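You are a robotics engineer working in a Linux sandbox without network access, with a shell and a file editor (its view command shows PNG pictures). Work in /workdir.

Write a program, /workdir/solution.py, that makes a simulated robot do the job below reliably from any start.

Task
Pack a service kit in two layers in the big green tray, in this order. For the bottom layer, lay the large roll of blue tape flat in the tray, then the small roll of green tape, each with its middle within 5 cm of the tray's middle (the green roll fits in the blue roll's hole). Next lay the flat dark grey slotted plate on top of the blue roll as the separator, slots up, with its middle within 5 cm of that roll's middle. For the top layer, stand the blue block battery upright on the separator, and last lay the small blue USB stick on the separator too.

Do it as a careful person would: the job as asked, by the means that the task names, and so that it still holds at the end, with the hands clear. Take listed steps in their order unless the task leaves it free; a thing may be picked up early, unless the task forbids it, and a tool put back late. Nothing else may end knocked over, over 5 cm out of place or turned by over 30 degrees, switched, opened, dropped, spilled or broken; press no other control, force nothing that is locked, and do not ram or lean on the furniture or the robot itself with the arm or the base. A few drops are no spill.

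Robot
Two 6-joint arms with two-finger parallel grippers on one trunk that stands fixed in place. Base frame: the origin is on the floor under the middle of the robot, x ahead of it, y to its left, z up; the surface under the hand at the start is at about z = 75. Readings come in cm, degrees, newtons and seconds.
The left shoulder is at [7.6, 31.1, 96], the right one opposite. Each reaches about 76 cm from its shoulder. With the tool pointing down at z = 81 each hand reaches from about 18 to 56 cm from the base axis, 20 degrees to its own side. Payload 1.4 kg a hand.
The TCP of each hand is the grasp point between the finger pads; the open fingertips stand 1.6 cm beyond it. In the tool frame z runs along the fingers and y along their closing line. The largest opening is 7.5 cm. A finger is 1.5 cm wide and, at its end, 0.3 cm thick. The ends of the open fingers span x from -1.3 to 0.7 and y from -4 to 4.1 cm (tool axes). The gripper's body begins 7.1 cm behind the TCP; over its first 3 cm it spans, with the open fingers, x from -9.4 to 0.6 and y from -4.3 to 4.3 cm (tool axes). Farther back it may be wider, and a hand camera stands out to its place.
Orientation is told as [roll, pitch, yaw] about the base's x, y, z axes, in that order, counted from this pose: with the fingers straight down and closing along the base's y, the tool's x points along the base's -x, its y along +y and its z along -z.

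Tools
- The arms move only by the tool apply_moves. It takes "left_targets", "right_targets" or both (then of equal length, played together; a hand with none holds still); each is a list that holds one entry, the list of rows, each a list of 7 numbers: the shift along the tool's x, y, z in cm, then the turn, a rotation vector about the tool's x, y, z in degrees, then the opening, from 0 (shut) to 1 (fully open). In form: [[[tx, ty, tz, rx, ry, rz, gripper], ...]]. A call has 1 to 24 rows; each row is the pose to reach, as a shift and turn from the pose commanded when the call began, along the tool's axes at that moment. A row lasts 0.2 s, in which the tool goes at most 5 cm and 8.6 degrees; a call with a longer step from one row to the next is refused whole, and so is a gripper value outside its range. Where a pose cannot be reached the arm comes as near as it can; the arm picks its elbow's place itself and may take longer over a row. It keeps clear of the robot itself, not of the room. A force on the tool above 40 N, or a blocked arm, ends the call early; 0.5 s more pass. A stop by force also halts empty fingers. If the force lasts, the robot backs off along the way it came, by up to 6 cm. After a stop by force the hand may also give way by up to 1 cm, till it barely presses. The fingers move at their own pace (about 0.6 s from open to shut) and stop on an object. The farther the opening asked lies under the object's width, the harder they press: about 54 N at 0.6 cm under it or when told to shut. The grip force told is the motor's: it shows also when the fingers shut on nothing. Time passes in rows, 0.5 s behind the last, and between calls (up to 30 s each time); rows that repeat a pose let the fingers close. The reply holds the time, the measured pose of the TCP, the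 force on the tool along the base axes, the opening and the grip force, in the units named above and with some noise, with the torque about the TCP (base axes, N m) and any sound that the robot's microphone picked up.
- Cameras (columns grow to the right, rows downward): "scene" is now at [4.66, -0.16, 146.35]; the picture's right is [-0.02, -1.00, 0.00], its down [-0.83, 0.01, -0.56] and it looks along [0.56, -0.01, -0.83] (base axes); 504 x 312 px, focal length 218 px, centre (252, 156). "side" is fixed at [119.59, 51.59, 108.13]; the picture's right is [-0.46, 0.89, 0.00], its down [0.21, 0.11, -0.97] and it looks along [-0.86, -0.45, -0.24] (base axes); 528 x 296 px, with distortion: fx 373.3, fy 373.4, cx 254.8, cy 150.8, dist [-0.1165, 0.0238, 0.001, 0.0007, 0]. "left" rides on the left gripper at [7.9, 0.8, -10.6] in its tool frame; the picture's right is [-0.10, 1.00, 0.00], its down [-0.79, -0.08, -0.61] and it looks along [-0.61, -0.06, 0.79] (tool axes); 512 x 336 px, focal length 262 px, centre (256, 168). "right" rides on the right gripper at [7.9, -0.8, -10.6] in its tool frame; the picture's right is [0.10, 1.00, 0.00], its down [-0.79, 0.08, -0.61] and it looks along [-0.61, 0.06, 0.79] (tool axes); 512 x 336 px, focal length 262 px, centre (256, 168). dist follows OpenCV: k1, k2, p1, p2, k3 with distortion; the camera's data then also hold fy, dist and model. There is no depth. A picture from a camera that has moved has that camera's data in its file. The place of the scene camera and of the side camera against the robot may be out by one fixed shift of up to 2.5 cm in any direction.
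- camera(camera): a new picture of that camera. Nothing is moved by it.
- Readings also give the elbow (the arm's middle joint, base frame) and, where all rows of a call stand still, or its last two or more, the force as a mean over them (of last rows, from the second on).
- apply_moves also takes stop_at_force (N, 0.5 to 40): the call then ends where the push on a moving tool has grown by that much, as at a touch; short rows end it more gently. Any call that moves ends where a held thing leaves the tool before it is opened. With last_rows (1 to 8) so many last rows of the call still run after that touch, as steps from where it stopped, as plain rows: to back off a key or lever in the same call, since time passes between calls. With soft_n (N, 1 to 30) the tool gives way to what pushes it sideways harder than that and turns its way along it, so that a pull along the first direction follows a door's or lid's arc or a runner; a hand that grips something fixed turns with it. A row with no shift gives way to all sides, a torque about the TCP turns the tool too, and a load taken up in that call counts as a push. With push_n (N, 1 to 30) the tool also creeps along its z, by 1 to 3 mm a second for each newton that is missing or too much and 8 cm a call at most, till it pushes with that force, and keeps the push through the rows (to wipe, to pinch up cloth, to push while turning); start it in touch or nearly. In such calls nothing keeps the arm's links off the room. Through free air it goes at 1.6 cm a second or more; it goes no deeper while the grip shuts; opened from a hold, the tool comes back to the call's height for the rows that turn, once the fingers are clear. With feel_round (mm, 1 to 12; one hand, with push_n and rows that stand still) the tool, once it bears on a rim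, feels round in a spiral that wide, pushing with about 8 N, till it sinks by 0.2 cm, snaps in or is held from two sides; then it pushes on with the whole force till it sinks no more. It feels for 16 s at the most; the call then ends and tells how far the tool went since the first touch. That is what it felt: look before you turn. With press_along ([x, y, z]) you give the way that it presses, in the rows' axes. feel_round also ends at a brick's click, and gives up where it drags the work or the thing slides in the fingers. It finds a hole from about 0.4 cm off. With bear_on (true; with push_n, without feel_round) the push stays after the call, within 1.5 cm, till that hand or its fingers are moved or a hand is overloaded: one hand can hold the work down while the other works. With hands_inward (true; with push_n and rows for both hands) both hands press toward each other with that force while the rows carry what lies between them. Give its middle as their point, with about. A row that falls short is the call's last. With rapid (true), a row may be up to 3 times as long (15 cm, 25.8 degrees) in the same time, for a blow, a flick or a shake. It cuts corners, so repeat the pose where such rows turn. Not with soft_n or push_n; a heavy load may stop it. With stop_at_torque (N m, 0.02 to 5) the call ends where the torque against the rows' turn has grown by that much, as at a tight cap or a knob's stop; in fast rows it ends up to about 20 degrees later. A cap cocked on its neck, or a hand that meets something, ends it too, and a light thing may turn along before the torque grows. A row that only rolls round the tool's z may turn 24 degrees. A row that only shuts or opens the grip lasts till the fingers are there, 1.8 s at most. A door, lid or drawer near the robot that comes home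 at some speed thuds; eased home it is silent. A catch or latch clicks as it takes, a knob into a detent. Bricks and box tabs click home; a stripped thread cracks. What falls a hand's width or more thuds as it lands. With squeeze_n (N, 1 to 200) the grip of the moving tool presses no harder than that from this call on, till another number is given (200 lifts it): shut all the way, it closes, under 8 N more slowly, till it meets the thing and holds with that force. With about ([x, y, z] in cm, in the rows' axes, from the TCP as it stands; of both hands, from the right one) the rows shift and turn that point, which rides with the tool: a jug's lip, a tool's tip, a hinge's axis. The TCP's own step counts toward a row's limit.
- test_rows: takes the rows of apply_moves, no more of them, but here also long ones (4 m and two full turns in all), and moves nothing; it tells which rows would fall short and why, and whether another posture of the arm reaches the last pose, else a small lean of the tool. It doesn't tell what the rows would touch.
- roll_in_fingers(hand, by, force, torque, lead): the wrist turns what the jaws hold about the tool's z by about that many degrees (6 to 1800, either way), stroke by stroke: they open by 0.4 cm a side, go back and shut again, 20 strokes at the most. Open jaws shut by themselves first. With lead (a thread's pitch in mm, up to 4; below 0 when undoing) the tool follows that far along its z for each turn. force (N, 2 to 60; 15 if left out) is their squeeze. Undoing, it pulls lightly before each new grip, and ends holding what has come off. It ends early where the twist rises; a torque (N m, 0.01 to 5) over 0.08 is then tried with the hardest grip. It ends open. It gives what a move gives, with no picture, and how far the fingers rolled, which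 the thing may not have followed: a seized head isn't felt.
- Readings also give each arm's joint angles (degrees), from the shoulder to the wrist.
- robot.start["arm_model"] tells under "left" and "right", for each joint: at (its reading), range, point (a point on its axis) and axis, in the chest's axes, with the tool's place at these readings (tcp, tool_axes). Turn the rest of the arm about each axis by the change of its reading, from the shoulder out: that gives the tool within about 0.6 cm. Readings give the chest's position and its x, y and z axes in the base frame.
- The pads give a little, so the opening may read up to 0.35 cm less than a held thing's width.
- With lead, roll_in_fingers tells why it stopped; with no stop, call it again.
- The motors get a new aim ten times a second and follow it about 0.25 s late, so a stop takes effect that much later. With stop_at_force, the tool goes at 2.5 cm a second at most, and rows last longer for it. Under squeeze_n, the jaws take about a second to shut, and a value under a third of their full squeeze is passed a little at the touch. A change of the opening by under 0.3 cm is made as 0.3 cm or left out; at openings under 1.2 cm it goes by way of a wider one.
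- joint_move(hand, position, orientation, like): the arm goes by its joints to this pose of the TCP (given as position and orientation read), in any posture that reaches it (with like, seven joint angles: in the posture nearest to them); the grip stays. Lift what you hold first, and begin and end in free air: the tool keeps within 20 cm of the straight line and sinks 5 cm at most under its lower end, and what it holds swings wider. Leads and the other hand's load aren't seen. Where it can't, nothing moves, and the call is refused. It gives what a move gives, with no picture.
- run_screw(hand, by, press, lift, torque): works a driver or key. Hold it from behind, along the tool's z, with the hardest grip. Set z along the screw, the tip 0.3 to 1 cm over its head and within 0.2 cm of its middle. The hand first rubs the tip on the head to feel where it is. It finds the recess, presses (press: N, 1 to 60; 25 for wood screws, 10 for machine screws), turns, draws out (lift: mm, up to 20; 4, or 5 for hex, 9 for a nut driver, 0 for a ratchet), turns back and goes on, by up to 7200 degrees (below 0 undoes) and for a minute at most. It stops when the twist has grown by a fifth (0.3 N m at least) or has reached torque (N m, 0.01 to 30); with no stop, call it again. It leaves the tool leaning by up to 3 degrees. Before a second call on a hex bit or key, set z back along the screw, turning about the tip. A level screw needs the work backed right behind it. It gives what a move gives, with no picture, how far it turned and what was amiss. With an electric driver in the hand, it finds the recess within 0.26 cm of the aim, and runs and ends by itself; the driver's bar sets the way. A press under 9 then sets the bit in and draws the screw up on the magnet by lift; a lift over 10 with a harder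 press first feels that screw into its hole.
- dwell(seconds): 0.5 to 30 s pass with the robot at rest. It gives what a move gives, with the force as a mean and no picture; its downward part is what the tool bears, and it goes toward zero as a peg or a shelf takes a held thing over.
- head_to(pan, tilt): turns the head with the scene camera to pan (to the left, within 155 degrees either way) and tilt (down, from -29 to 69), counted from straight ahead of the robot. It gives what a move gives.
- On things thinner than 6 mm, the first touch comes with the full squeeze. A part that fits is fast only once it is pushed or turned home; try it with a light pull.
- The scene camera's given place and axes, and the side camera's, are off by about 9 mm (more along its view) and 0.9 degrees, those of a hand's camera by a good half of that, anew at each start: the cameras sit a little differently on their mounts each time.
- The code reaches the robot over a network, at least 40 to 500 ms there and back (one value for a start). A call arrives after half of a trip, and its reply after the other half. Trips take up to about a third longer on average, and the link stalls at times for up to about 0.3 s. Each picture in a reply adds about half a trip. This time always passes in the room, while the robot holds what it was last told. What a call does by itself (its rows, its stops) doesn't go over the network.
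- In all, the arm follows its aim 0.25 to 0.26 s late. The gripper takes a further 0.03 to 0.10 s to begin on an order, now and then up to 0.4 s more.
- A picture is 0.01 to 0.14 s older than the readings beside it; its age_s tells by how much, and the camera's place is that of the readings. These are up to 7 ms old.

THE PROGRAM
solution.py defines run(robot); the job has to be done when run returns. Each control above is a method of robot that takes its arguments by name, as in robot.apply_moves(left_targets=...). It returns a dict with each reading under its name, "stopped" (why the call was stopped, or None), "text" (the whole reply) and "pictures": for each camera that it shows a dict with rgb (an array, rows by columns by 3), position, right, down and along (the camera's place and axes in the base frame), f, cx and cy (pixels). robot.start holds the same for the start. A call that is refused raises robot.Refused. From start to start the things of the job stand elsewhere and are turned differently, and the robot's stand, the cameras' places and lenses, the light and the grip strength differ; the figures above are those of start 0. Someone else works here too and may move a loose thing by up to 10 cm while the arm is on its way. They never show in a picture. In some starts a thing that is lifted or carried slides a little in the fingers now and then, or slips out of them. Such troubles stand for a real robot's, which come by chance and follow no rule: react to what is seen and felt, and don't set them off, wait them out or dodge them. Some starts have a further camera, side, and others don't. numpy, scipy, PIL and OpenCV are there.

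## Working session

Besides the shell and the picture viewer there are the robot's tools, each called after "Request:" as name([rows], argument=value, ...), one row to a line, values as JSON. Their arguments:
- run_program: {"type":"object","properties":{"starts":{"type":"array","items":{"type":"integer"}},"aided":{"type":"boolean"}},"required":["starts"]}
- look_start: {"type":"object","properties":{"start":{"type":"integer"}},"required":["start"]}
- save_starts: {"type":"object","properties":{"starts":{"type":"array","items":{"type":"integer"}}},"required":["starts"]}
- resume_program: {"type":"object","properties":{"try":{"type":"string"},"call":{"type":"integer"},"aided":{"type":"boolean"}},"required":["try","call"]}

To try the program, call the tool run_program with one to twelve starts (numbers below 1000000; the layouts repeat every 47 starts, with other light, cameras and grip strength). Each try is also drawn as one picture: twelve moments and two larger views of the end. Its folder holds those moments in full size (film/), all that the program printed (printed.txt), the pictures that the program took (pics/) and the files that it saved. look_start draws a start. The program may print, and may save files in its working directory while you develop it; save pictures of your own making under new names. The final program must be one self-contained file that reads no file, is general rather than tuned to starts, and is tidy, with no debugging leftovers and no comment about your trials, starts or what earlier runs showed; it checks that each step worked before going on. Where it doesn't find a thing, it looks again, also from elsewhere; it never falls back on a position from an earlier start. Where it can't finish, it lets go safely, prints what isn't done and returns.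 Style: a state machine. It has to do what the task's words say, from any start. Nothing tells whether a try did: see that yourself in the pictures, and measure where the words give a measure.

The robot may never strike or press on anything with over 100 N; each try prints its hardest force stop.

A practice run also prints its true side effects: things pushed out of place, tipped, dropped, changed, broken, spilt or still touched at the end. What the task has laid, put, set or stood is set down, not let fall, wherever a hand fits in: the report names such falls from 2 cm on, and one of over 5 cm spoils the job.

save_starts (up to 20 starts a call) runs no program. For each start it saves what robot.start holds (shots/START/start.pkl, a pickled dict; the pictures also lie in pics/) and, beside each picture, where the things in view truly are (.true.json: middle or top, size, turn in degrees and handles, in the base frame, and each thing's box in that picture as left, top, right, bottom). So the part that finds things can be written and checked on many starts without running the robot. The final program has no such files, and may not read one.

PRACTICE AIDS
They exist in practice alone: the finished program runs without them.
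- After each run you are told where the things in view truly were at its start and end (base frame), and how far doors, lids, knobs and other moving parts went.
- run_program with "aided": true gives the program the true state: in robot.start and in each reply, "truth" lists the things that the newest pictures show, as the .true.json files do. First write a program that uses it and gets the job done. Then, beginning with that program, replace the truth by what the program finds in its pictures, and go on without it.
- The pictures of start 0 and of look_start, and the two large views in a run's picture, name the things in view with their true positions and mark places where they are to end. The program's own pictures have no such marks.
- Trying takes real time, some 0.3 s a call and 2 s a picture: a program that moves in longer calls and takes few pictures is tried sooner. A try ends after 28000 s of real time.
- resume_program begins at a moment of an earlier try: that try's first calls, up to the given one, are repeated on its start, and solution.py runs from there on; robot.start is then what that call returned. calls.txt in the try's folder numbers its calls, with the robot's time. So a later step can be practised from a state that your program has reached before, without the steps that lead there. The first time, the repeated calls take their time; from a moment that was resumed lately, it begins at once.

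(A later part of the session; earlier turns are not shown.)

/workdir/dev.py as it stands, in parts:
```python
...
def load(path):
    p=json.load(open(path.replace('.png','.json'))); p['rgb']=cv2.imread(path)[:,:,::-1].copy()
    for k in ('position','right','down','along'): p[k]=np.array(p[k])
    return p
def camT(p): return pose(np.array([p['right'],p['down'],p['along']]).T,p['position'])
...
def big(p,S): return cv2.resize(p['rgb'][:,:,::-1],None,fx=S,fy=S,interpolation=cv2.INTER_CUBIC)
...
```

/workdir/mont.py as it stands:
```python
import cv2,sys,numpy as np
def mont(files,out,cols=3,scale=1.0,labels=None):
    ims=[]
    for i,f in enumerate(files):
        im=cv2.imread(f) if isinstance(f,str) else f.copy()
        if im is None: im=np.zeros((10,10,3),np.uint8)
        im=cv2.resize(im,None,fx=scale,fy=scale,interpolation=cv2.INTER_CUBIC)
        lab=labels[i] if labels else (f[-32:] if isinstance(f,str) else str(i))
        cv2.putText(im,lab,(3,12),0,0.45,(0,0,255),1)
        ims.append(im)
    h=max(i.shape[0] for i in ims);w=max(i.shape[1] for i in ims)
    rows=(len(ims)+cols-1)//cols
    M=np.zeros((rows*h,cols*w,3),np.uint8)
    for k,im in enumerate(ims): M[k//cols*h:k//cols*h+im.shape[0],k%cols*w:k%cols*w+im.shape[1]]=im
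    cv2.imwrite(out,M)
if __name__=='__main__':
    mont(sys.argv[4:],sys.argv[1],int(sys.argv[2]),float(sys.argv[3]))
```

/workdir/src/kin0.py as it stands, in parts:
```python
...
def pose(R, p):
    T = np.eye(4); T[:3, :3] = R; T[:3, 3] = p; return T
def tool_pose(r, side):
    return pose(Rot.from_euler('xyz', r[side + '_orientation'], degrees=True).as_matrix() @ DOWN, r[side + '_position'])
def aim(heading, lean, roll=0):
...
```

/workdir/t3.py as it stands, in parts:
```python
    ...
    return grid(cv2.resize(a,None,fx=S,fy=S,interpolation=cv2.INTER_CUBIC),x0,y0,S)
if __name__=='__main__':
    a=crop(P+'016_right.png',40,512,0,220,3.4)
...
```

View /workdir/v/a.png

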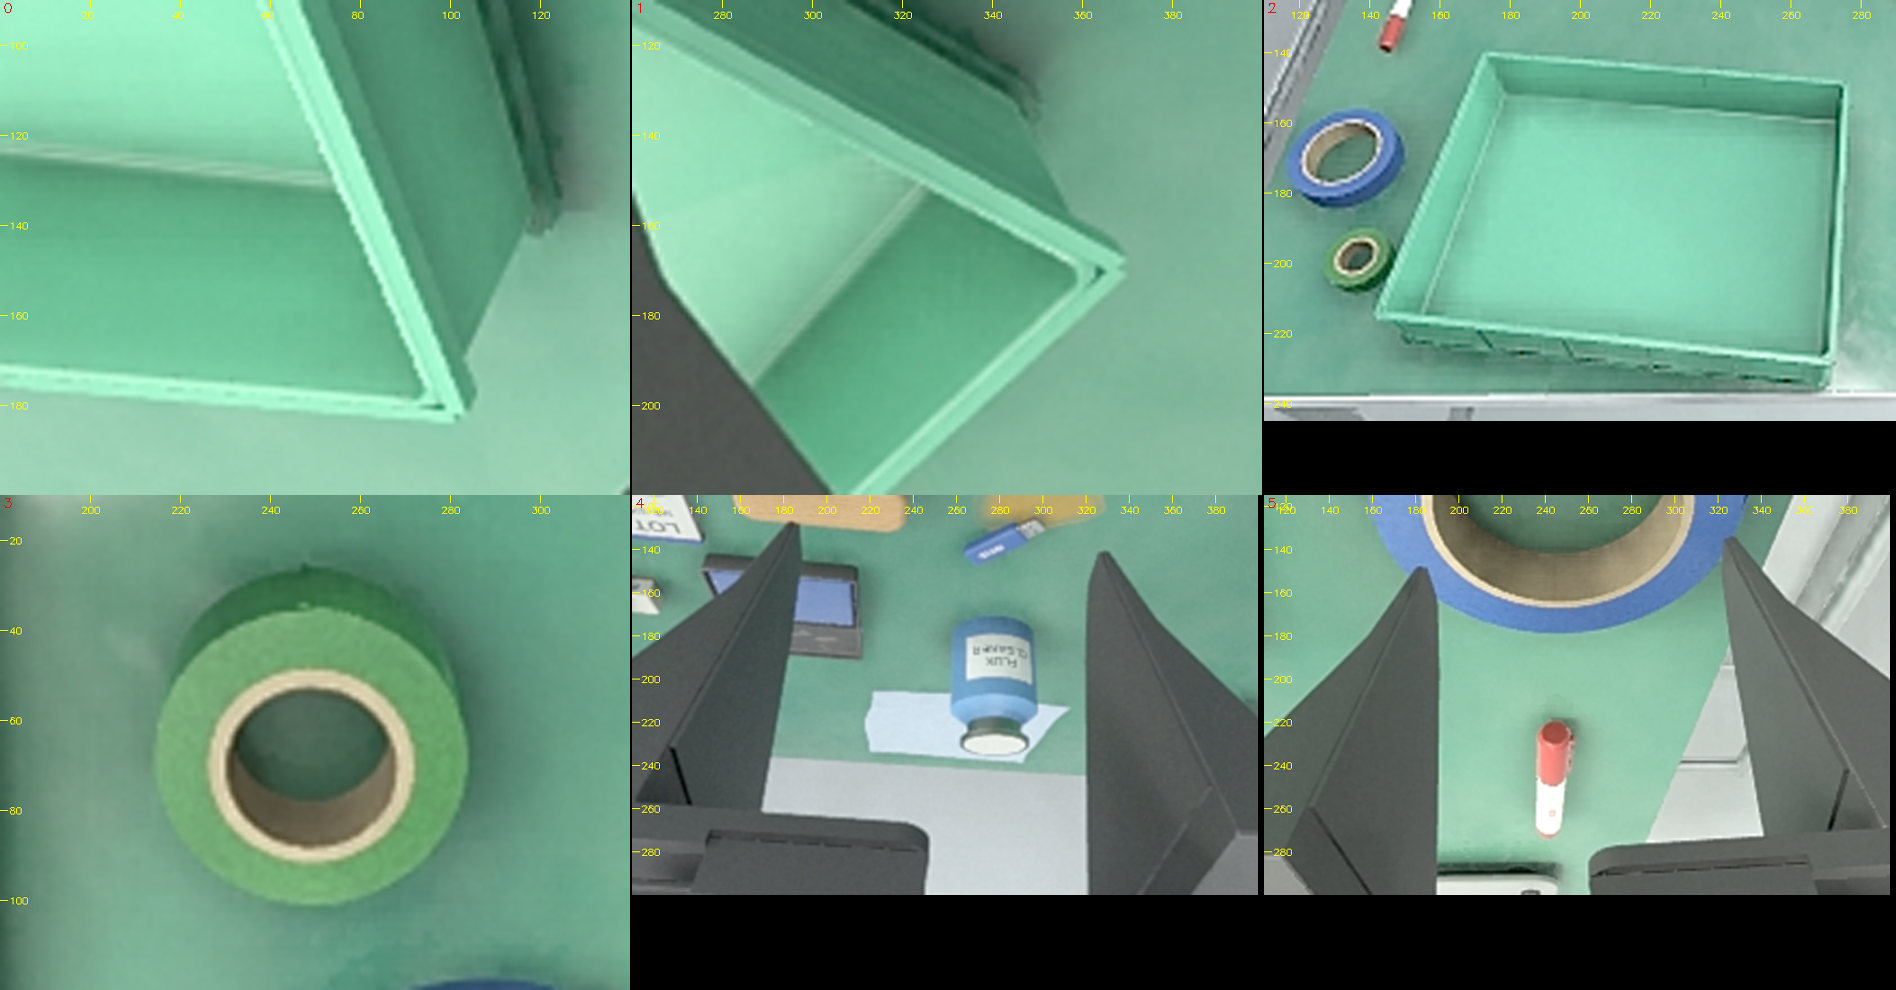

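```bash
cd /workdir; cat > t5.py <<'E'
from dev import *
P='runs/003_start0/pics/'
log=pickle.load(open('runs/003_start0/log.pkl','rb'))
ims=[]
for cam,r,st in log:
    if cam in('left','right'):
        p=r['pictures'][cam]; w=st[cam+'_grip_width']
        if (cam,st['time']) in (('right',16.1),('right',26.0),('left',45.7),('left',40.2)):
            g=cv2.resize(p['rgb'],None,fx=4,fy=4,interpolation=cv2.INTER_CUBIC).astype(float)
            m=((g[...,1]<100)&(g[...,1]-g[...,0]<25)).astype(np.uint8)
            m=cv2.morphologyEx(m,cv2.MORPH_CLOSE,np.ones((5,5)))
            c=max(cv2.findContours(m,cv2.RETR_EXTERNAL,cv2.CHAIN_APPROX_NONE)[0],key=cv2.contourArea)
            a=(cv2.approxPolyDP(c,4,True)[:,0]+.5)/4
            print(cam,w,[tuple(np.round(q,1).tolist()) for q in a if q[1]<320])
            im=(255*(big(p,1.8)/255.)**.5).astype(np.uint8)
            for q in a: cv2.circle(im,(int(q[0]*1.8),int(q[1]*1.8)),2,(0,0,255),-1)
            ims.append(im[200:])
mont(ims,'v/a.png',2)
E
python3 t5.py
```

```text
right 0.0 [(153.6, 118.9), (155.9, 120.4), (166.4, 121.4), (168.9, 124.6), (175.1, 124.4), (178.6, 126.1), (183.1, 123.1), (199.4, 124.6), (203.1, 128.4), (208.9, 127.4), (211.4, 129.4), (218.6, 126.6), (233.9, 127.9), (236.6, 131.4), (240.1, 131.6), (242.4, 129.4), (245.4, 132.4), (247.4, 132.4), (249.9, 129.6), (267.1, 131.4), (269.4, 134.6), (275.1, 134.4), (278.1, 135.9), (282.4, 133.4), (296.9, 134.4), (303.1, 138.4), (307.6, 137.6), (310.1, 139.1), (315.1, 136.6), (329.6, 137.6), (334.9, 141.4), (342.6, 142.4), (348.4, 139.6), (359.4, 140.4), (363.4, 133.4), (409.4, 15.6), (353.9, 7.9), (348.9, 5.9), (348.6, 2.1), (344.6, 3.6), (344.1, 6.4), (315.4, 4.6), (291.4, 0.1), (135.6, 0.1)]
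right 7.51 [(34.6, 270.9), (51.6, 270.1), (70.9, 271.9), (69.9, 273.9), (64.1, 274.6), (63.9, 276.1), (66.6, 275.9), (67.1, 277.6), (63.9, 279.4), (62.4, 277.1), (62.4, 281.1), (65.9, 279.4), (70.9, 280.9), (73.4, 278.6), (73.9, 282.4), (78.6, 282.1), (82.4, 284.4), (82.1, 285.6), (73.1, 284.4), (70.6, 287.1), (79.6, 291.4), (79.1, 294.4), (81.6, 295.6), (84.1, 294.6), (83.1, 298.6), (84.4, 298.9), (84.4, 302.9), (89.4, 305.1), (87.6, 309.1), (85.4, 308.6), (76.4, 294.9), (72.4, 294.9), (71.4, 297.1), (76.4, 299.4), (87.4, 315.9), (86.1, 317.6), (82.6, 312.9), (80.4, 313.6), (79.4, 307.6), (76.4, 307.4), (75.1, 303.6), (69.6, 297.4), (68.6, 292.1), (66.9, 292.6), (62.6, 287.4), (63.9, 285.1), (60.4, 284.1), (61.9, 282.1), (59.9, 282.4), (57.9, 280.1), (56.1, 274.9), (53.1, 274.1), (54.1, 277.1), (46.9, 275.9), (44.6, 277.6), (44.6, 279.9), (449.6, 276.1), (436.6, 253.9), (366.4, 185.9), (366.9, 184.4), (391.6, 185.6), (382.9, 184.1), (365.4, 184.4), (354.6, 174.1), (354.4, 171.6), (377.6, 170.4), (390.9, 172.4), (400.6, 177.6), (403.4, 176.1), (401.9, 169.6), (394.9, 166.9), (381.9, 165.4), (349.6, 167.1), (329.4, 141.6), (325.4, 143.9), (320.9, 163.9), (321.4, 301.4), (320.1, 305.6), (246.4, 301.6), (245.4, 293.4), (247.4, 273.9), (242.4, 268.9), (226.9, 265.9), (170.6, 262.1), (170.4, 254.9), (184.9, 176.4), (187.9, 150.6), (187.1, 130.6), (184.1, 127.9), (178.6, 131.9), (157.4, 156.4), (128.4, 176.9), (103.4, 171.6), (101.6, 179.4), (103.9, 181.4), (103.9, 185.1), (97.4, 194.9), (98.6, 197.4), (91.6, 204.4), (86.6, 202.9), (87.1, 199.4), (95.9, 197.9), (94.6, 195.4), (95.4, 191.9), (93.1, 190.9), (93.1, 183.4), (99.4, 175.6), (96.1, 174.4), (95.9, 172.9), (99.4, 171.1), (90.9, 171.6), (89.6, 175.9), (95.6, 175.4), (96.6, 176.9), (89.6, 177.4), (86.6, 189.9), (83.9, 193.6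), (86.6, 197.6), (82.9, 201.9), (80.4, 212.4), (68.4, 224.9)]
left 7.51 [(475.4, 288.4), (475.4, 285.6), (434.4, 228.9), (353.9, 165.4), (326.9, 134.6), (323.4, 136.1), (322.6, 154.4), (326.4, 185.1), (341.6, 272.9), (273.4, 277.6), (266.6, 279.6), (261.1, 284.9), (262.4, 311.6), (261.1, 312.6), (194.6, 316.6), (190.1, 315.4), (190.4, 252.1), (240.1, 251.4), (247.4, 254.4), (246.6, 249.9), (243.1, 248.6), (192.4, 248.6), (190.9, 247.1), (189.6, 166.1), (185.4, 151.1), (182.6, 149.1), (179.6, 150.9), (159.6, 179.9), (83.4, 253.4), (79.9, 253.6), (77.9, 250.9), (70.1, 246.6), (42.9, 239.9), (28.9, 239.4), (21.4, 241.1), (24.9, 243.1), (36.6, 243.6), (55.9, 248.4), (74.6, 257.9), (75.4, 260.4), (61.9, 284.4), (117.9, 280.9), (124.4, 291.4), (145.4, 316.9), (145.1, 318.1), (133.9, 319.4)]
left 0.0 [(404.9, 310.1), (405.1, 304.9), (413.4, 305.1), (412.9, 303.9), (390.1, 304.9), (389.9, 303.6), (386.6, 305.6), (339.4, 308.6), (334.9, 307.4), (336.1, 297.1), (323.1, 248.1), (311.1, 228.9), (266.4, 172.6), (254.4, 142.6), (251.9, 142.6), (250.1, 144.9), (237.6, 177.9), (183.6, 254.6), (176.6, 276.9), (178.1, 282.4), (147.1, 285.6), (141.6, 287.6), (137.1, 297.4), (133.9, 300.6)]
```

View /workdir/v/a.png

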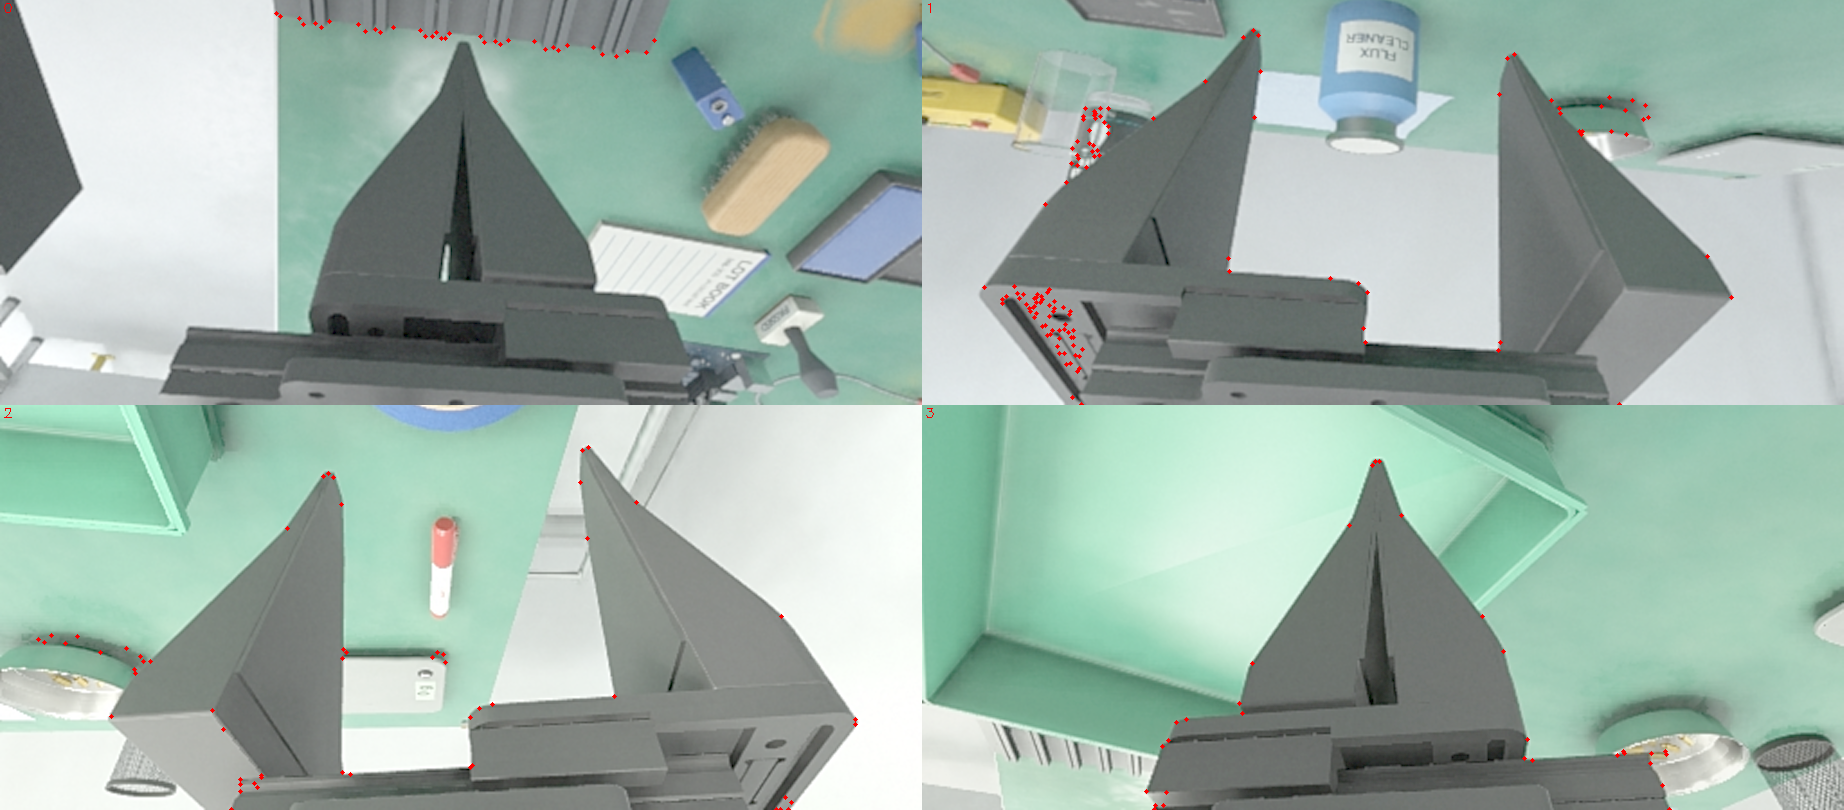

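```bash
cd /workdir; cat > t6.py <<'E'
from dev import *
Ms={}
for side in ('left','right'):
    A=[];B=[]
    for s in range(36):
        d=pickle.load(open(f'shots/{s}/start.pkl','rb')); M=np.linalg.inv(tool_pose(d,side))@camT(d['pictures'][side]); A.append(M[:3,3]); B.append(Rot.from_matrix(M[:3,:3]).as_euler('xyz',degrees=True))
    print(side,np.mean(A,0),np.std(A,0),np.mean(B,0),np.std(B,0))
    Ms[side]=pose(Rot.from_euler('xyz',np.mean(B,0),degrees=True).as_matrix(),np.mean(A,0))
def ray(M,u): return M[:3,:3]@[(u[0]-256)/261.5,(u[1]-168)/261.5,1]
def tri(side,sg,o,c):
    M=Ms[side]; a=ray(M,o); b=ray(M,c); t=np.linalg.lstsq(np.c_[a,-b],np.array([0,sg*3.755,0]),rcond=None)[0]
    print(side,sg,M[:3,3]+a*t[0]-[0,sg*3.755,0],M[:3,3]+b*t[1])
tri('left',-1,(182.6,149.1),(251.9,142.6));tri('left',-1,(159.6,179.9),(239.5,172.5));tri('left',-1,(61.9,284.4),(176.6,274.9));tri('left',-1,(75.4,260.4),(186.6,250.6))
tri('left',1,(326,134.6),(254.4,142.6));tri('left',1,(353.9,165.4),(266.4,172.6));tri('left',1,(434.4,228.9),(318,239.6));tri('left',1,(475.4,285.6),(336.1,297.1))
def onface(side,sg,u,off=0):
    M=Ms[side]; a=ray(M,u); print('face',side,M[:3,3]+a*(sg*(3.755+off)-M[1,3])/a[1])
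onface('left',-1,(189.6,166.1));onface('left',-1,(185.4,151.1));onface('left',-1,(190.4,252));onface('left',1,(322.6,154.4));onface('left',1,(323.4,136.1));onface('left',1,(341.6,272.9))
onface('right',1,(320.9,163.9));onface('right',1,(325.4,143.9));onface('right',1,(321.4,301));onface('right',-1,(187.9,150.6));onface('right',-1,(187.1,130.6));onface('right',-1,(170.4,254.9))
# tips over all starts
for side in ('left','right'):
  out=[]
  for s in range(36):
    im=cv2.imread(f'shots/{s}/pics/000_{side}.png').astype(np.float32)
    tips=[]
    for (u,v) in (((183,149),(326,135)) if side=='left' else ((184,130),(328,143))):
        g=cv2.resize(im[v-25:v+30,u-25:u+25,1],None,fx=4,fy=4,interpolation=cv2.INTER_CUBIC)
        lo=np.percentile(g,3); hi=np.median(g); m=(g<(lo+hi)/2).astype(np.uint8)
        n,l,st,_=cv2.connectedComponentsWithStats(m); k=1+st[1:,4].argmax(); ys,xs=np.nonzero(l==k)
        tips+=[u-25+(xs[ys<ys.min()+8].mean()+.5)/4,v-25+ys.min()/4]
    out.append(tips)
  out=np.array(out); d=out[:,2:]-out[:,:2]; ok=abs(abs(d[:,1])-13.7)<4; o=out[ok]; d=d[ok]
  print(side,ok.sum(),o.mean(0),o.std(0),np.hypot(*d.T).mean(),np.hypot(*d.T).std(),np.degrees(np.arctan2(d[:,1],d[:,0])).std())
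  m=o.mean(0); M=Ms[side]; a=ray(M,m[:2]); b=ray(M,m[2:]); t=np.linalg.lstsq(np.c_[b,-a],np.array([0,7.72,0]),rcond=None)[0]; print(M[:3,3]+b*t[0],M[:3,3]+a*t[1])
E
python3 t6.py
```

```text
left [  7.94   0.79 -10.6 ] [0.07 0.06 0.04] [-37.76   0.    95.59] [0.06 0.06 0.06]
right [  7.97  -0.79 -10.66] [0.08 0.08 0.02] [-37.75  -0.01  84.4 ] [0.06 0.06 0.05]
left -1 [ 0.55 -0.15  1.15] [ 0.58 -0.15  1.17]
left -1 [ 0.53 -0.69 -1.32] [ 0.57 -0.69 -1.28]
left -1 [ 0.51 -2.43 -6.26] [ 0.56 -2.43 -6.18]
left -1 [ 0.85 -2.15 -5.64] [ 0.91 -2.15 -5.55]
left 1 [ 0.67 -0.02  1.22] [ 0.58 -0.02  1.16]
left 1 [ 0.8   0.54 -1.69] [ 0.78  0.54 -1.7 ]
left 1 [ 0.66  2.13 -5.11] [ 0.59  2.13 -5.2 ]
left 1 [ 0.53  2.29 -6.94] [ 0.48  2.29 -7.05]
face left [-0.5  -3.75  0.99]
face left [ 0.46 -3.75  1.07]
face left [-3.45 -3.75 -2.52]
face left [-0.95  3.75  1.73]
face left [0.2  3.76 1.84]
face left [-4.13  3.75 -3.73]
face right [-0.55  3.75  1.24]
face right [0.64 3.75 1.49]
face right [-4.89  3.75 -4.4 ]
face right [-0.48 -3.75  1.4 ]
face right [ 0.71 -3.75  1.54]
face right [-3.18 -3.75 -3.41]
left 29 [184.74 143.36 329.51 131.47] [7.16 6.8  7.87 6.24] 145.3249863283643 6.740858238842791 1.68868727770873
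[0.75 3.94 1.36] [ 0.76 -3.78  1.37]
right 25 [182.34 132.3  328.67 143.61] [6.93 5.17 5.88 7.24] 146.87626451410705 7.228421308257236 2.068860576275582
[0.86 3.81 1.18] [ 0.82 -3.91  1.15]
```

```bash
cd /workdir; cat > src/a_geometry.py <<'E'
"""Pack a service kit in two layers in the green tray.

Every thing is found roughly by its colour and then measured by fitting its edges in a hand
camera's picture. A planner picks the grip and the way by the arm's reach and by what stands
around. A state machine takes each thing through find, inspect, grasp, carry, set down and verify.
Lengths are in cm and angles in degrees; a pose is a 4 x 4 matrix.
"""
from dataclasses import dataclass, field
from itertools import product

import cv2
import numpy as np
from scipy.spatial.transform import Rotation

# ------------------------------------------------------------------------------------ geometry

X, Y, Z = np.eye(3)
BENCH = 75.0
DOWN = np.diag([-1.0, 1.0, -1.0, 1.0])


def turn(axis, degrees):
    """Pose (or stack of poses) that turns about an axis through the origin."""
    vector = np.radians(degrees)[..., None] * np.asarray(axis, float)
    result = np.tile(np.eye(4), vector.shape[:-1] + (1, 1))
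    result[..., :3, :3] = Rotation.from_rotvec(vector).as_matrix()
    return result


def shift(x=0.0, y=0.0, z=0.0):
    """Pose (or stack of poses) that only shifts."""
    vector = np.stack(np.broadcast_arrays(x, y, z), -1)
    result = np.tile(np.eye(4), vector.shape[:-1] + (1, 1))
    result[..., :3, 3] = vector
    return result


def inverse(pose):
    return np.linalg.inv(pose)


def apply(pose, points):
    """Points (n x 3) carried by a pose or by each of a stack of poses."""
    return np.asarray(points, float) @ np.swapaxes(pose[..., :3, :3], -1, -2) + pose[..., None, :3, 3]


def nudge(change, pivot):
    """Pose that turns by change[:3] (a rotation vector) about a pivot, then shifts by change[3:]."""
    return shift(*(pivot + change[3:])) @ turn(change[:3], 1.0) @ shift(*-pivot)


def difference(start, end):
    """Rotation vector and shift, in the outer frame's axes, that lead from one pose to another."""
    rotation = Rotation.from_matrix(end[:3, :3] @ start[:3, :3].T).as_rotvec(degrees=True)
    return np.r_[rotation, end[:3, 3] - start[:3, 3]]


def length(vectors):
    return np.linalg.norm(vectors, axis=-1)


def unit(vectors):
    return vectors / np.maximum(length(vectors), 1e-9)[..., None]


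def bearing(vectors):
    return np.degrees(np.arctan2(vectors[..., 1], vectors[..., 0]))


def wrap(degrees, period=360.0):
    return (degrees + period / 2) % period - period / 2


def tilt(pose):
    """Angle between the pose's z and the vertical."""
    return np.degrees(np.arccos(np.clip(pose[..., 2, 2], -1, 1)))


def apart(first, second):
    """Level distance between two poses."""
    return length(first[..., :2, 3] - second[..., :2, 3])


def hand_pose(heading, lean):
    """Tool orientation with a level closing line whose fingers lean from down towards a heading."""
    return turn(Z, heading) @ turn(-Y, lean) @ DOWN


# ---------------------------------------------------------------------------------- kinematics

MIRROR = {"left": -1.0, "right": 1.0}
ARM_BASE = {"left": np.array([6.0, 30.0, 96.0]), "right": np.array([6.0, -30.0, 96.0])}
JOINT_RANGE = np.array([[-148, 173], [-88, 118], [2, 175], [-88, 88], [2, 178], [-118, 118]])
SHOULDER_OFFSET, UPPER_ARM, FOREARM, ELBOW_OFFSET = 2.0, 26.4, 25.22, 13.76
WRIST_LINK, HAND_LINK, FINGER_OFFSET = 7.39, 16.64, 4.4


def joints_for(side, tools):
    """Joint angles for tool poses, and the reach that is left over (below 0: out of reach)."""
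    mirror = MIRROR[side]
    x, y, z, place = (tools[..., :3, k] for k in range(4))
    wrist = place - HAND_LINK * z - FINGER_OFFSET * x - ARM_BASE[side]
    outward = unit(wrist * [1, 1, 0])
    pitch = np.arctan2((z * outward).sum(-1), z[..., 2]) % (2 * np.pi)
    far = (wrist * outward).sum(-1) - SHOULDER_OFFSET - WRIST_LINK * np.sin(pitch)
    high = wrist[..., 2] - WRIST_LINK * np.cos(pitch)
    cosine = (far ** 2 + high ** 2 - UPPER_ARM ** 2 - FOREARM ** 2) / (2 * UPPER_ARM * FOREARM)
    bend = np.arccos(np.clip(cosine, -1, 1))
    shoulder = np.arctan2(far, high) - np.arctan2(FOREARM * np.sin(bend), UPPER_ARM + FOREARM * np.cos(bend))
    elbow = bend + np.radians(ELBOW_OFFSET)
    hinge = np.sin(pitch)[..., None] * Z - np.cos(pitch)[..., None] * outward
    sideways = np.arcsin(np.clip((z * np.cross(Z, outward)).sum(-1), -1, 1))
    roll = np.arctan2((hinge * y).sum(-1), -(hinge * x).sum(-1))
    angles = [mirror * np.radians(bearing(wrist)), shoulder, elbow, pitch - shoulder - elbow,
              np.pi / 2 - mirror * sideways, mirror * roll]
    return np.degrees(np.stack(angles, -1)), UPPER_ARM + FOREARM - np.hypot(far, high)


def tool_at(side, joints):
    """Tool poses for joint angles."""
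    mirror = MIRROR[side]
    base, shoulder, elbow, pitch, sideways, roll = np.moveaxis(joints, -1, 0)
    return (shift(*ARM_BASE[side]) @ turn(Z, mirror * base) @ shift(x=SHOULDER_OFFSET)
            @ turn(Y, shoulder) @ shift(z=UPPER_ARM) @ turn(Y, elbow - ELBOW_OFFSET) @ shift(z=FOREARM)
            @ turn(Y, pitch + ELBOW_OFFSET) @ shift(z=WRIST_LINK) @ turn(X, mirror * (sideways - 90))
            @ turn(Z, mirror * roll) @ shift(FINGER_OFFSET, 0, HAND_LINK))


def slack(side, tools):
    """Roughly how far (cm) tool poses lie inside what the arm can reach."""
    joints, reach = joints_for(side, tools)
    to_limit = np.minimum(joints - JOINT_RANGE[:, 0], JOINT_RANGE[:, 1] - joints).min(-1)
    return np.minimum(reach, to_limit / 4)

E
cat > src/b_vision.py <<'E'

# -------------------------------------------------------------------------------- edge fitting

FULL_OPENING = 7.5
# One finger in the tool frame, y counted outwards from its pad.
FINGER_FRONT = np.array([[0.7, 0.2, 1.35], [0.7, 0.62, -1.4], [0.7, 2.15, -5.3], [0.6, 2.4, -6.6]])
FINGER_BACK = np.array([[0.7, 0.0, 1.4], [-0.65, 0.0, 1.4], [-3.8, 0.1, -3.3], [-6.0, 0.1, -6.6]])

BRIGHT = np.array([0.3, 0.5, 0.2])
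RED = np.array([1.0, 0.0, 0.0])
BLUISH = np.array([0.0, -1.0, 1.0])
YELLOWISH = np.array([0.5, 0.5, -1.0])
GREENISH = np.array([-0.7, 1.0, 0.0])


class View:
    """A picture with the pose of its camera."""

    def __init__(self, picture, camera, grey):
        self.rgb = np.asarray(picture["rgb"], np.float32) * np.float32(np.mean(grey) / grey)
        self.focal = picture["f"]
        self.centre = np.array([picture["cx"], picture["cy"]]) - 0.5
        self.camera = camera
        self.clear = np.ones(self.rgb.shape[:2], np.uint8)

    def depth(self, points):
        return (points - self.camera[:3, 3]) @ self.camera[:3, 2]

    def project(self, points):
        local = (points - self.camera[:3, 3]) @ self.camera[:3, :3]
        pixels = local[..., :2] / np.maximum(local[..., 2:], 1e-3) * self.focal + self.centre
        return np.clip(pixels, -2e4, 2e4)

    def onto(self, pixels, height):
        """Where the rays through some pixels meet a level plane."""
        flat = (np.asarray(pixels, float) - self.centre) / self.focal
        rays = flat @ self.camera[:3, :2].T + self.camera[:3, 2]
        return self.camera[:3, 3] + rays * (height - self.camera[2, 3]) / np.minimum(rays[..., 2:], -1e-3)

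    def hide(self, points, border=2):
        """Mark what the hull of some points covers as not to be looked at."""
        hull = cv2.convexHull(self.project(points).round().astype(np.int32))
        cv2.fillConvexPoly(self.clear, hull, 0)
        cv2.polylines(self.clear, [hull], True, 0, 2 * border)

    def shows(self, points):
        return sample(self.clear, self.project(points)[None], cv2.INTER_NEAREST)[0] > 0


def sample(image, pixels, way=cv2.INTER_LINEAR):
    return cv2.remap(image, np.float32(pixels), None, way)


def edge(points, along, across, colour, width=0.0):
    """Edge samples. Without a width the colour steps up towards across; with one it is a stripe."""
    columns = [np.broadcast_to(part, points.shape) for part in (points, along, across, colour)]
    return np.hstack(columns + [np.full((len(points), 1), width)])


def straight_edge(start, end, across, colour, width=0.0, spacing=0.8):
    start, end = np.asarray(start, float), np.asarray(end, float)
    count = max(2, round(length(end - start) / spacing))
    points = start + (end - start) * ((np.arange(count) + 0.5) / count)[:, None]
    return edge(points, unit(end - start), across, colour, width)


def match_edges(view, edges, pose, reach):
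    """Search across each edge sample for its place in the picture.

    Gives for the samples in view: their places, how their pixel offsets grow with a shift of the
    place, the offsets found and whether anything was found.
    """
    points = apply(pose, edges[:, :3])
    pixels = view.project(points)
    along = unit(view.project(points + 0.01 * edges[:, 3:6] @ pose[:3, :3].T) - pixels)
    normal = along[:, ::-1] * [1, -1]
    slope = np.stack([((view.project(points + 0.01 * axis) - pixels) * normal).sum(1) for axis in (X, Y, Z)], 1) * 100
    scale = (slope * (edges[:, 6:9] @ pose[:3, :3].T)).sum(1)
    normal, slope = normal * np.sign(scale)[:, None], slope * np.sign(scale)[:, None]
    ends = pixels[:, None] + np.array([-2.0, 0.0, 2.0])[:, None] * normal[:, None]
    seen = sample(view.clear, ends, cv2.INTER_NEAREST).all(1) & (view.depth(points) > 2)

    half = np.clip(np.round(abs(scale) * edges[:, 12]), 1, 12).astype(int)[:, None]
    stripe = edges[:, 12:13] > 0
    flank, span = 3, int(2 * reach) + 1
    steps = (np.arange(-span - 16, span + 16) + 0.5) / 2
    lines = pixels[:, None] + steps[:, None] * normal[:, None]
    colours = sum(sample(view.rgb, lines + k * along[:, None]) for k in (-1.2, 0, 1.2)) / 3
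    total = np.pad((colours * edges[:, None, 9:12]).sum(2).cumsum(1), ((0, 0), (1, 0)))
    middle = np.tile(np.arange(16, 2 * span + 17), (len(edges), 1))

    def mean(first, last):
        sums = np.take_along_axis(total, middle + last, 1) - np.take_along_axis(total, middle + first, 1)
        return sums / (last - first)

    before, inside, after = mean(-half - flank, -half), mean(-half, half), mean(half, half + flank)
    response = np.where(stripe, inside - (before + after) / 2, mean(0, flank) - mean(-flank, 0))
    response /= colours.mean((1, 2))[:, None] + 10
    open_line = cv2.erode(sample(view.clear, lines, cv2.INTER_NEAREST), np.ones((1, 7), np.uint8))
    usable = (~stripe | (inside > np.maximum(before, after))) & (np.take_along_axis(open_line, middle, 1) > 0)
    left, peak, right = response[:, :-2], response[:, 1:-1], response[:, 2:]
    offsets = np.arange(1 - span, span) / 2
    merit = peak * ((peak >= left) & (peak > right) & usable[:, 1:-1]) * np.exp(-0.7 * (offsets / reach) ** 2)
    best = np.arange(len(edges)), merit.argmax(1)
    curve = np.maximum(2 * peak[best] - left[best] - right[best], 1e-9)
    offset = offsets[best[1]] + np.clip((right[best] - left[best]) / curve, -1, 1) / 4
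    return points[seen], slope[seen], offset[seen], (merit[best] > 0.03)[seen]


@dataclass
class Fit:
    """A shape's pose as a picture shows it."""
    pose: np.ndarray
    support: float = 0.0  # share of the edges in view that lie where they should
    seen: float = 0.0  # share of the edges that are in view


def fit(view, items, camera_spread=None, pivot=None, reaches=(10, 7, 5, 3, 3, 2)):
    """Fit shapes, and with a spread also the view's camera, to the edges in the picture.

    Each item is (shape, guessed pose, spread). A spread holds the expected errors of the turn and
    the shift along the outer frame's axes.
    """
    spreads = [camera_spread if camera_spread is not None else np.zeros(6)] + [item[2] for item in items]
    prior = np.diag(1 / np.maximum(np.concatenate(spreads), 1e-3) ** 2)
    camera = view.camera
    pivot = camera[:3, 3] if pivot is None else pivot
    changes = np.zeros((len(spreads), 6))
    fits = [Fit(pose) for _, pose, _ in items]
    for reach in reaches:
        rows, offsets = [], []
        for k, ((shape, _, _), result) in enumerate(zip(items, fits)):
            edges = shape.edges((inverse(result.pose) @ view.camera)[:3, 3], reach <= 3)
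            points, slope, offset, found = match_edges(view, edges, result.pose, reach)
            result.seen = len(points) / len(edges)
            result.support = (found & (abs(offset) < 1.3)).sum() / max(len(points), 8)
            block = np.zeros((len(points), len(spreads), 6))
            block[:, 0] = -np.c_[np.radians(np.cross(points - pivot - changes[0, 3:], slope)), slope]
            block[:, k + 1] = np.c_[np.radians(np.cross(points - result.pose[:3, 3], slope)), slope]
            rows.append(block[found].reshape(-1, changes.size))
            offsets.append(offset[found])
        rows, offsets = np.vstack(rows), np.concatenate(offsets)
        step = np.zeros(changes.size)
        for tolerance in np.geomspace(reach, max(0.7, reach / 5), 5):
            weighted = rows.T * 0.7 / (1 + ((offsets - rows @ step) / tolerance) ** 2)
            step = np.linalg.solve(weighted @ rows + prior, weighted @ offsets - prior @ changes.ravel())
        changes += step.reshape(-1, 6)
        view.camera = nudge(changes[0], pivot) @ camera
        for (_, pose, _), result, change in zip(items, fits, changes[1:]):
            result.pose = nudge(change, pose[:3, 3]) @ pose
    return fits


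def finger_points(outline, opening, sign):
    return (outline + [0, opening / 2, 0]) * [1, sign, 1]


class Fingers:
    """The outline of the open fingers, by which a hand camera's place on its mount is measured."""

    def __init__(self, opening):
        self.opening = opening

    def edges(self, eye, fine):
        parts = []
        for sign in (-1, 1):
            front, back = (finger_points(line, self.opening, sign) for line in (FINGER_FRONT, FINGER_BACK))
            for k, spacing in enumerate((0.15, 0.4)):
                parts.append(straight_edge(front[k], front[k + 1], sign * Y, BRIGHT, spacing=spacing))
                parts.append(straight_edge(back[k], back[k + 1], Z - X, BRIGHT, spacing=spacing))
        return np.vstack(parts)

E
cat > t7.py <<'E'
exec(open('src/a_geometry.py').read()); exec(open('src/b_vision.py').read())
import pickle
np.set_printoptions(precision=2,suppress=True,linewidth=200)
def read(r,side):
    T=shift(*r[side+'_position']); T[:3,:3]=Rotation.from_euler('xyz',r[side+'_orientation'],degrees=True).as_matrix(); return T@DOWN
def mount(side): return shift(7.95,-.79*MIRROR[side],-10.63)@turn(Z,90-5.6*MIRROR[side])@turn(X,-37.75)
if __name__=='__main__':
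    for side in MIRROR:
        T=shift(45,10,85)@hand_pose(40.,25.)@turn(X,10.); print(abs(tool_at(side,joints_for(side,T)[0])-T).max())
    D=[pickle.load(open(f'shots/{s}/start.pkl','rb')) for s in range(36)]
    for side in MIRROR:
        R=[];O=[]
        for d in D:
            v=View(d['pictures'][side],mount(side),np.ones(3)); F=Fingers(7.51)
            f=fit(v,[(F,np.eye(4),np.zeros(6))],np.array([.4,.4,.4,.5,.5,.5]),reaches=(28,20,14,10,7,5,3,2))[0]
            R.append(np.r_[difference(mount(side),v.camera),f.support])
            _,_,o,fo=match_edges(v,F.edges(0,1),np.eye(4),4); O.append(np.where(fo,o,np.nan))
        R=np.array(R); print(side,R.mean(0),R.std(0),np.sort(R[:,-1])[:6]); print(np.round(np.nanmedian(O,0),1))
E
python3 t7.py
```

```text
1.4210854715202004e-14
1.4210854715202004e-14
left [-0.13  0.44  0.04 -0.09 -0.08 -0.37  0.84] [0.2  0.17 0.15 0.48 0.33 0.5  0.03] [0.76 0.78 0.8  0.81 0.81 0.81]
[-1.2 -0.8 -0.5 -0.4 -0.4 -0.3 -0.3 -0.2 -0.2 -0.2 -0.1 -0.1 -0.   0.   0.1  0.1  0.1  0.2  0.2 -2.9 -1.2 -0.8 -0.8 -0.8 -0.8 -0.8 -0.8 -1.  -0.1 -0.1 -0.   0.   0.1  0.3  0.4  0.6  0.7  0.9 -0.9
 -0.5 -0.   0.3  0.8  1.   1.2  1.4  1.5  1.6  1.9  2.   2.2  2.3 -1.2 -0.7 -0.4 -0.4 -0.3 -0.2 -0.1 -0.1 -0.1 -0.   0.   0.1  0.1  0.1  0.2  0.2  0.3  0.3  0.4 -2.7 -0.6 -0.5 -0.4 -0.4 -0.5 -0.4
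 -0.4 -0.5 -0.1 -0.2 -0.1  0.   0.1  0.2  0.4  0.6  0.7  0.8 -0.5 -0.2  0.2  0.6  1.   1.1  1.1  1.2  1.2  1.3  1.4  1.4  1.5  1.6]
right [ 0.12  0.51 -0.02 -0.1   0.02 -0.24  0.85] [0.23 0.11 0.14 0.36 0.3  0.46 0.03] [0.76 0.79 0.79 0.79 0.81 0.81]
[-1.2 -0.8 -0.5 -0.3 -0.3 -0.2 -0.2 -0.1 -0.1 -0.1  0.   0.   0.1  0.1  0.2  0.3  0.3  0.4  0.4 -2.5 -0.7 -0.5 -0.5 -0.5 -0.5 -0.5 -0.5 -0.6 -0.1 -0.1 -0.1  0.1  0.2  0.4  0.4  0.6  0.8  0.7 -0.5
 -0.2  0.2  0.5  0.9  1.   1.1  1.1  1.2  1.3  1.3  1.4  1.4  1.5 -1.2 -0.8 -0.5 -0.4 -0.3 -0.3 -0.3 -0.2 -0.2 -0.2 -0.1 -0.1 -0.   0.   0.   0.1  0.1  0.2  0.2 -2.6 -0.9 -0.7 -0.7 -0.7 -0.7 -0.7
 -0.7 -0.9 -0.1 -0.2 -0.1 -0.   0.1  0.2  0.4  0.5  0.7  0.8 -0.8 -0.4  0.   0.5  0.8  1.   1.3  1.5  1.6  1.8  2.   2.1  2.4  2.6]
```

```bash
cd /workdir; cat > t8.py <<'E'
from t7 import *
import t7
D=[pickle.load(open(f'shots/{s}/start.pkl','rb')) for s in range(36)]
V=[]
for side in MIRROR:
    for d in D:
        v=View(d['pictures'][side],mount(side),np.ones(3)); F=Fingers(7.51)
        f=fit(v,[(F,np.eye(4),np.zeros(6))],np.array([.4,.4,.4,.5,.5,.5]),reaches=(28,20,14,10,7,5,3,2))[0]; V.append((side,v))
from scipy.optimize import least_squares
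# measured outline pixels
obs=[]
E=F.edges(0,1)
n=[len(straight_edge(a[k],a[k+1],X,BRIGHT,spacing=sp)) for k,sp in enumerate((.15,.4)) for a in (FINGER_FRONT,FINGER_BACK)]
seg=np.tile(np.repeat(np.arange(4),n),2); sg=np.repeat([-1,1],sum(n)); idx=np.tile(np.concatenate([np.arange(k) for k in n]),2)
for side,v in V:
    P,S,o,fo=match_edges(v,E,np.eye(4),4); px=v.project(P); al=unit(v.project(P+.01*E[:,3:6])-px); nn=al[:,::-1]*[1,-1]; nn*=np.sign(((v.project(P+.01*E[:,6:9])-px)*nn).sum(1))[:,None]
    obs.append((px+nn*o[:,None],fo&~((seg==1)&(idx==0))))
def model(s): return np.array([[.7,s[0],1.35],[.7,s[1],-1.4],[.7,s[2],-5.3]]),np.array([[.7,0,s[3]],[s[4],0,s[3]],[s[5],.1,-3.3]])
def res1(v,ob,s):
    Fr,Ba=model(s); A=np.array([Fr[0],Ba[0],Fr[1],Ba[1]])[seg]; B=np.array([Fr[1],Ba[1],Fr[2],Ba[2]])[seg]
    f=lambda Q:v.project((Q+[0,3.755,0])*np.c_[np.ones(len(sg)),sg,np.ones(len(sg))]); a,b=f(A),f(B); t=unit(b-a); d=ob[0]-a
    return (d[:,0]*t[:,1]-d[:,1]*t[:,0])*ob[1]
s=np.array([.2,.62,2.15,1.4,-.65,-3.8]); ch=np.array([difference(mount(sd),v.camera) for sd,v in V])
for it in range(6):
    ch[:,[1,3,5]]-=ch[:,[1,3,5]].mean(0)
    for (sd,v),c in zip(V,ch): v.camera=nudge(c,mount(sd)[:3,3])@mount(sd)
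    r=least_squares(lambda s:np.concatenate([res1(v,ob,s) for (sd,v),ob in zip(V,obs)]),s,loss='cauchy',f_scale=.5); s=r.x
    for i,((sd,v),ob) in enumerate(zip(V,obs)):
        def rr(c):
            v.camera=nudge(c,mount(sd)[:3,3])@mount(sd); return np.r_[res1(v,ob,s),c*.3]
        ch[i]=least_squares(rr,ch[i],loss='cauchy',f_scale=.5).x
    print(s,np.median(abs(r.fun)),ch.mean(0),ch.std(0))
print(ch[[0,36]])
E
python3 t8.py
```

```text
[ 0.19  0.71  2.36  1.51 -0.67 -4.45] 0.18592903989726461 [-0.01  0.05 -0.   -0.02 -0.03  0.01] [0.33 0.3  0.44 0.42 0.34 0.47]
[ 0.2   0.72  2.37  1.49 -0.68 -4.42] 0.11405732962589532 [-0.01  0.01  0.   -0.   -0.03 -0.  ] [0.33 0.3  0.44 0.42 0.34 0.47]
[ 0.2   0.72  2.37  1.48 -0.68 -4.42] 0.11180477195556637 [-0.01  0.01  0.   -0.   -0.03 -0.  ] [0.33 0.3  0.43 0.42 0.34 0.47]
[ 0.2   0.72  2.37  1.48 -0.68 -4.42] 0.11153144377533475 [-0.01  0.01  0.   -0.   -0.03 -0.  ] [0.33 0.3  0.43 0.42 0.34 0.47]
[ 0.2   0.72  2.37  1.48 -0.68 -4.42] 0.11151326205085477 [-0.01  0.01  0.   -0.   -0.03 -0.  ] [0.33 0.3  0.43 0.42 0.34 0.47]
[ 0.2   0.72  2.37  1.48 -0.68 -4.42] 0.11151113469938334 [-0.01  0.01  0.   -0.   -0.03 -0.  ] [0.33 0.3  0.43 0.42 0.34 0.47]
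[[-0.48  0.07  0.25  0.14  0.02 -0.06]
 [ 0.69 -0.16 -0.37 -0.14  0.09 -0.16]]
```

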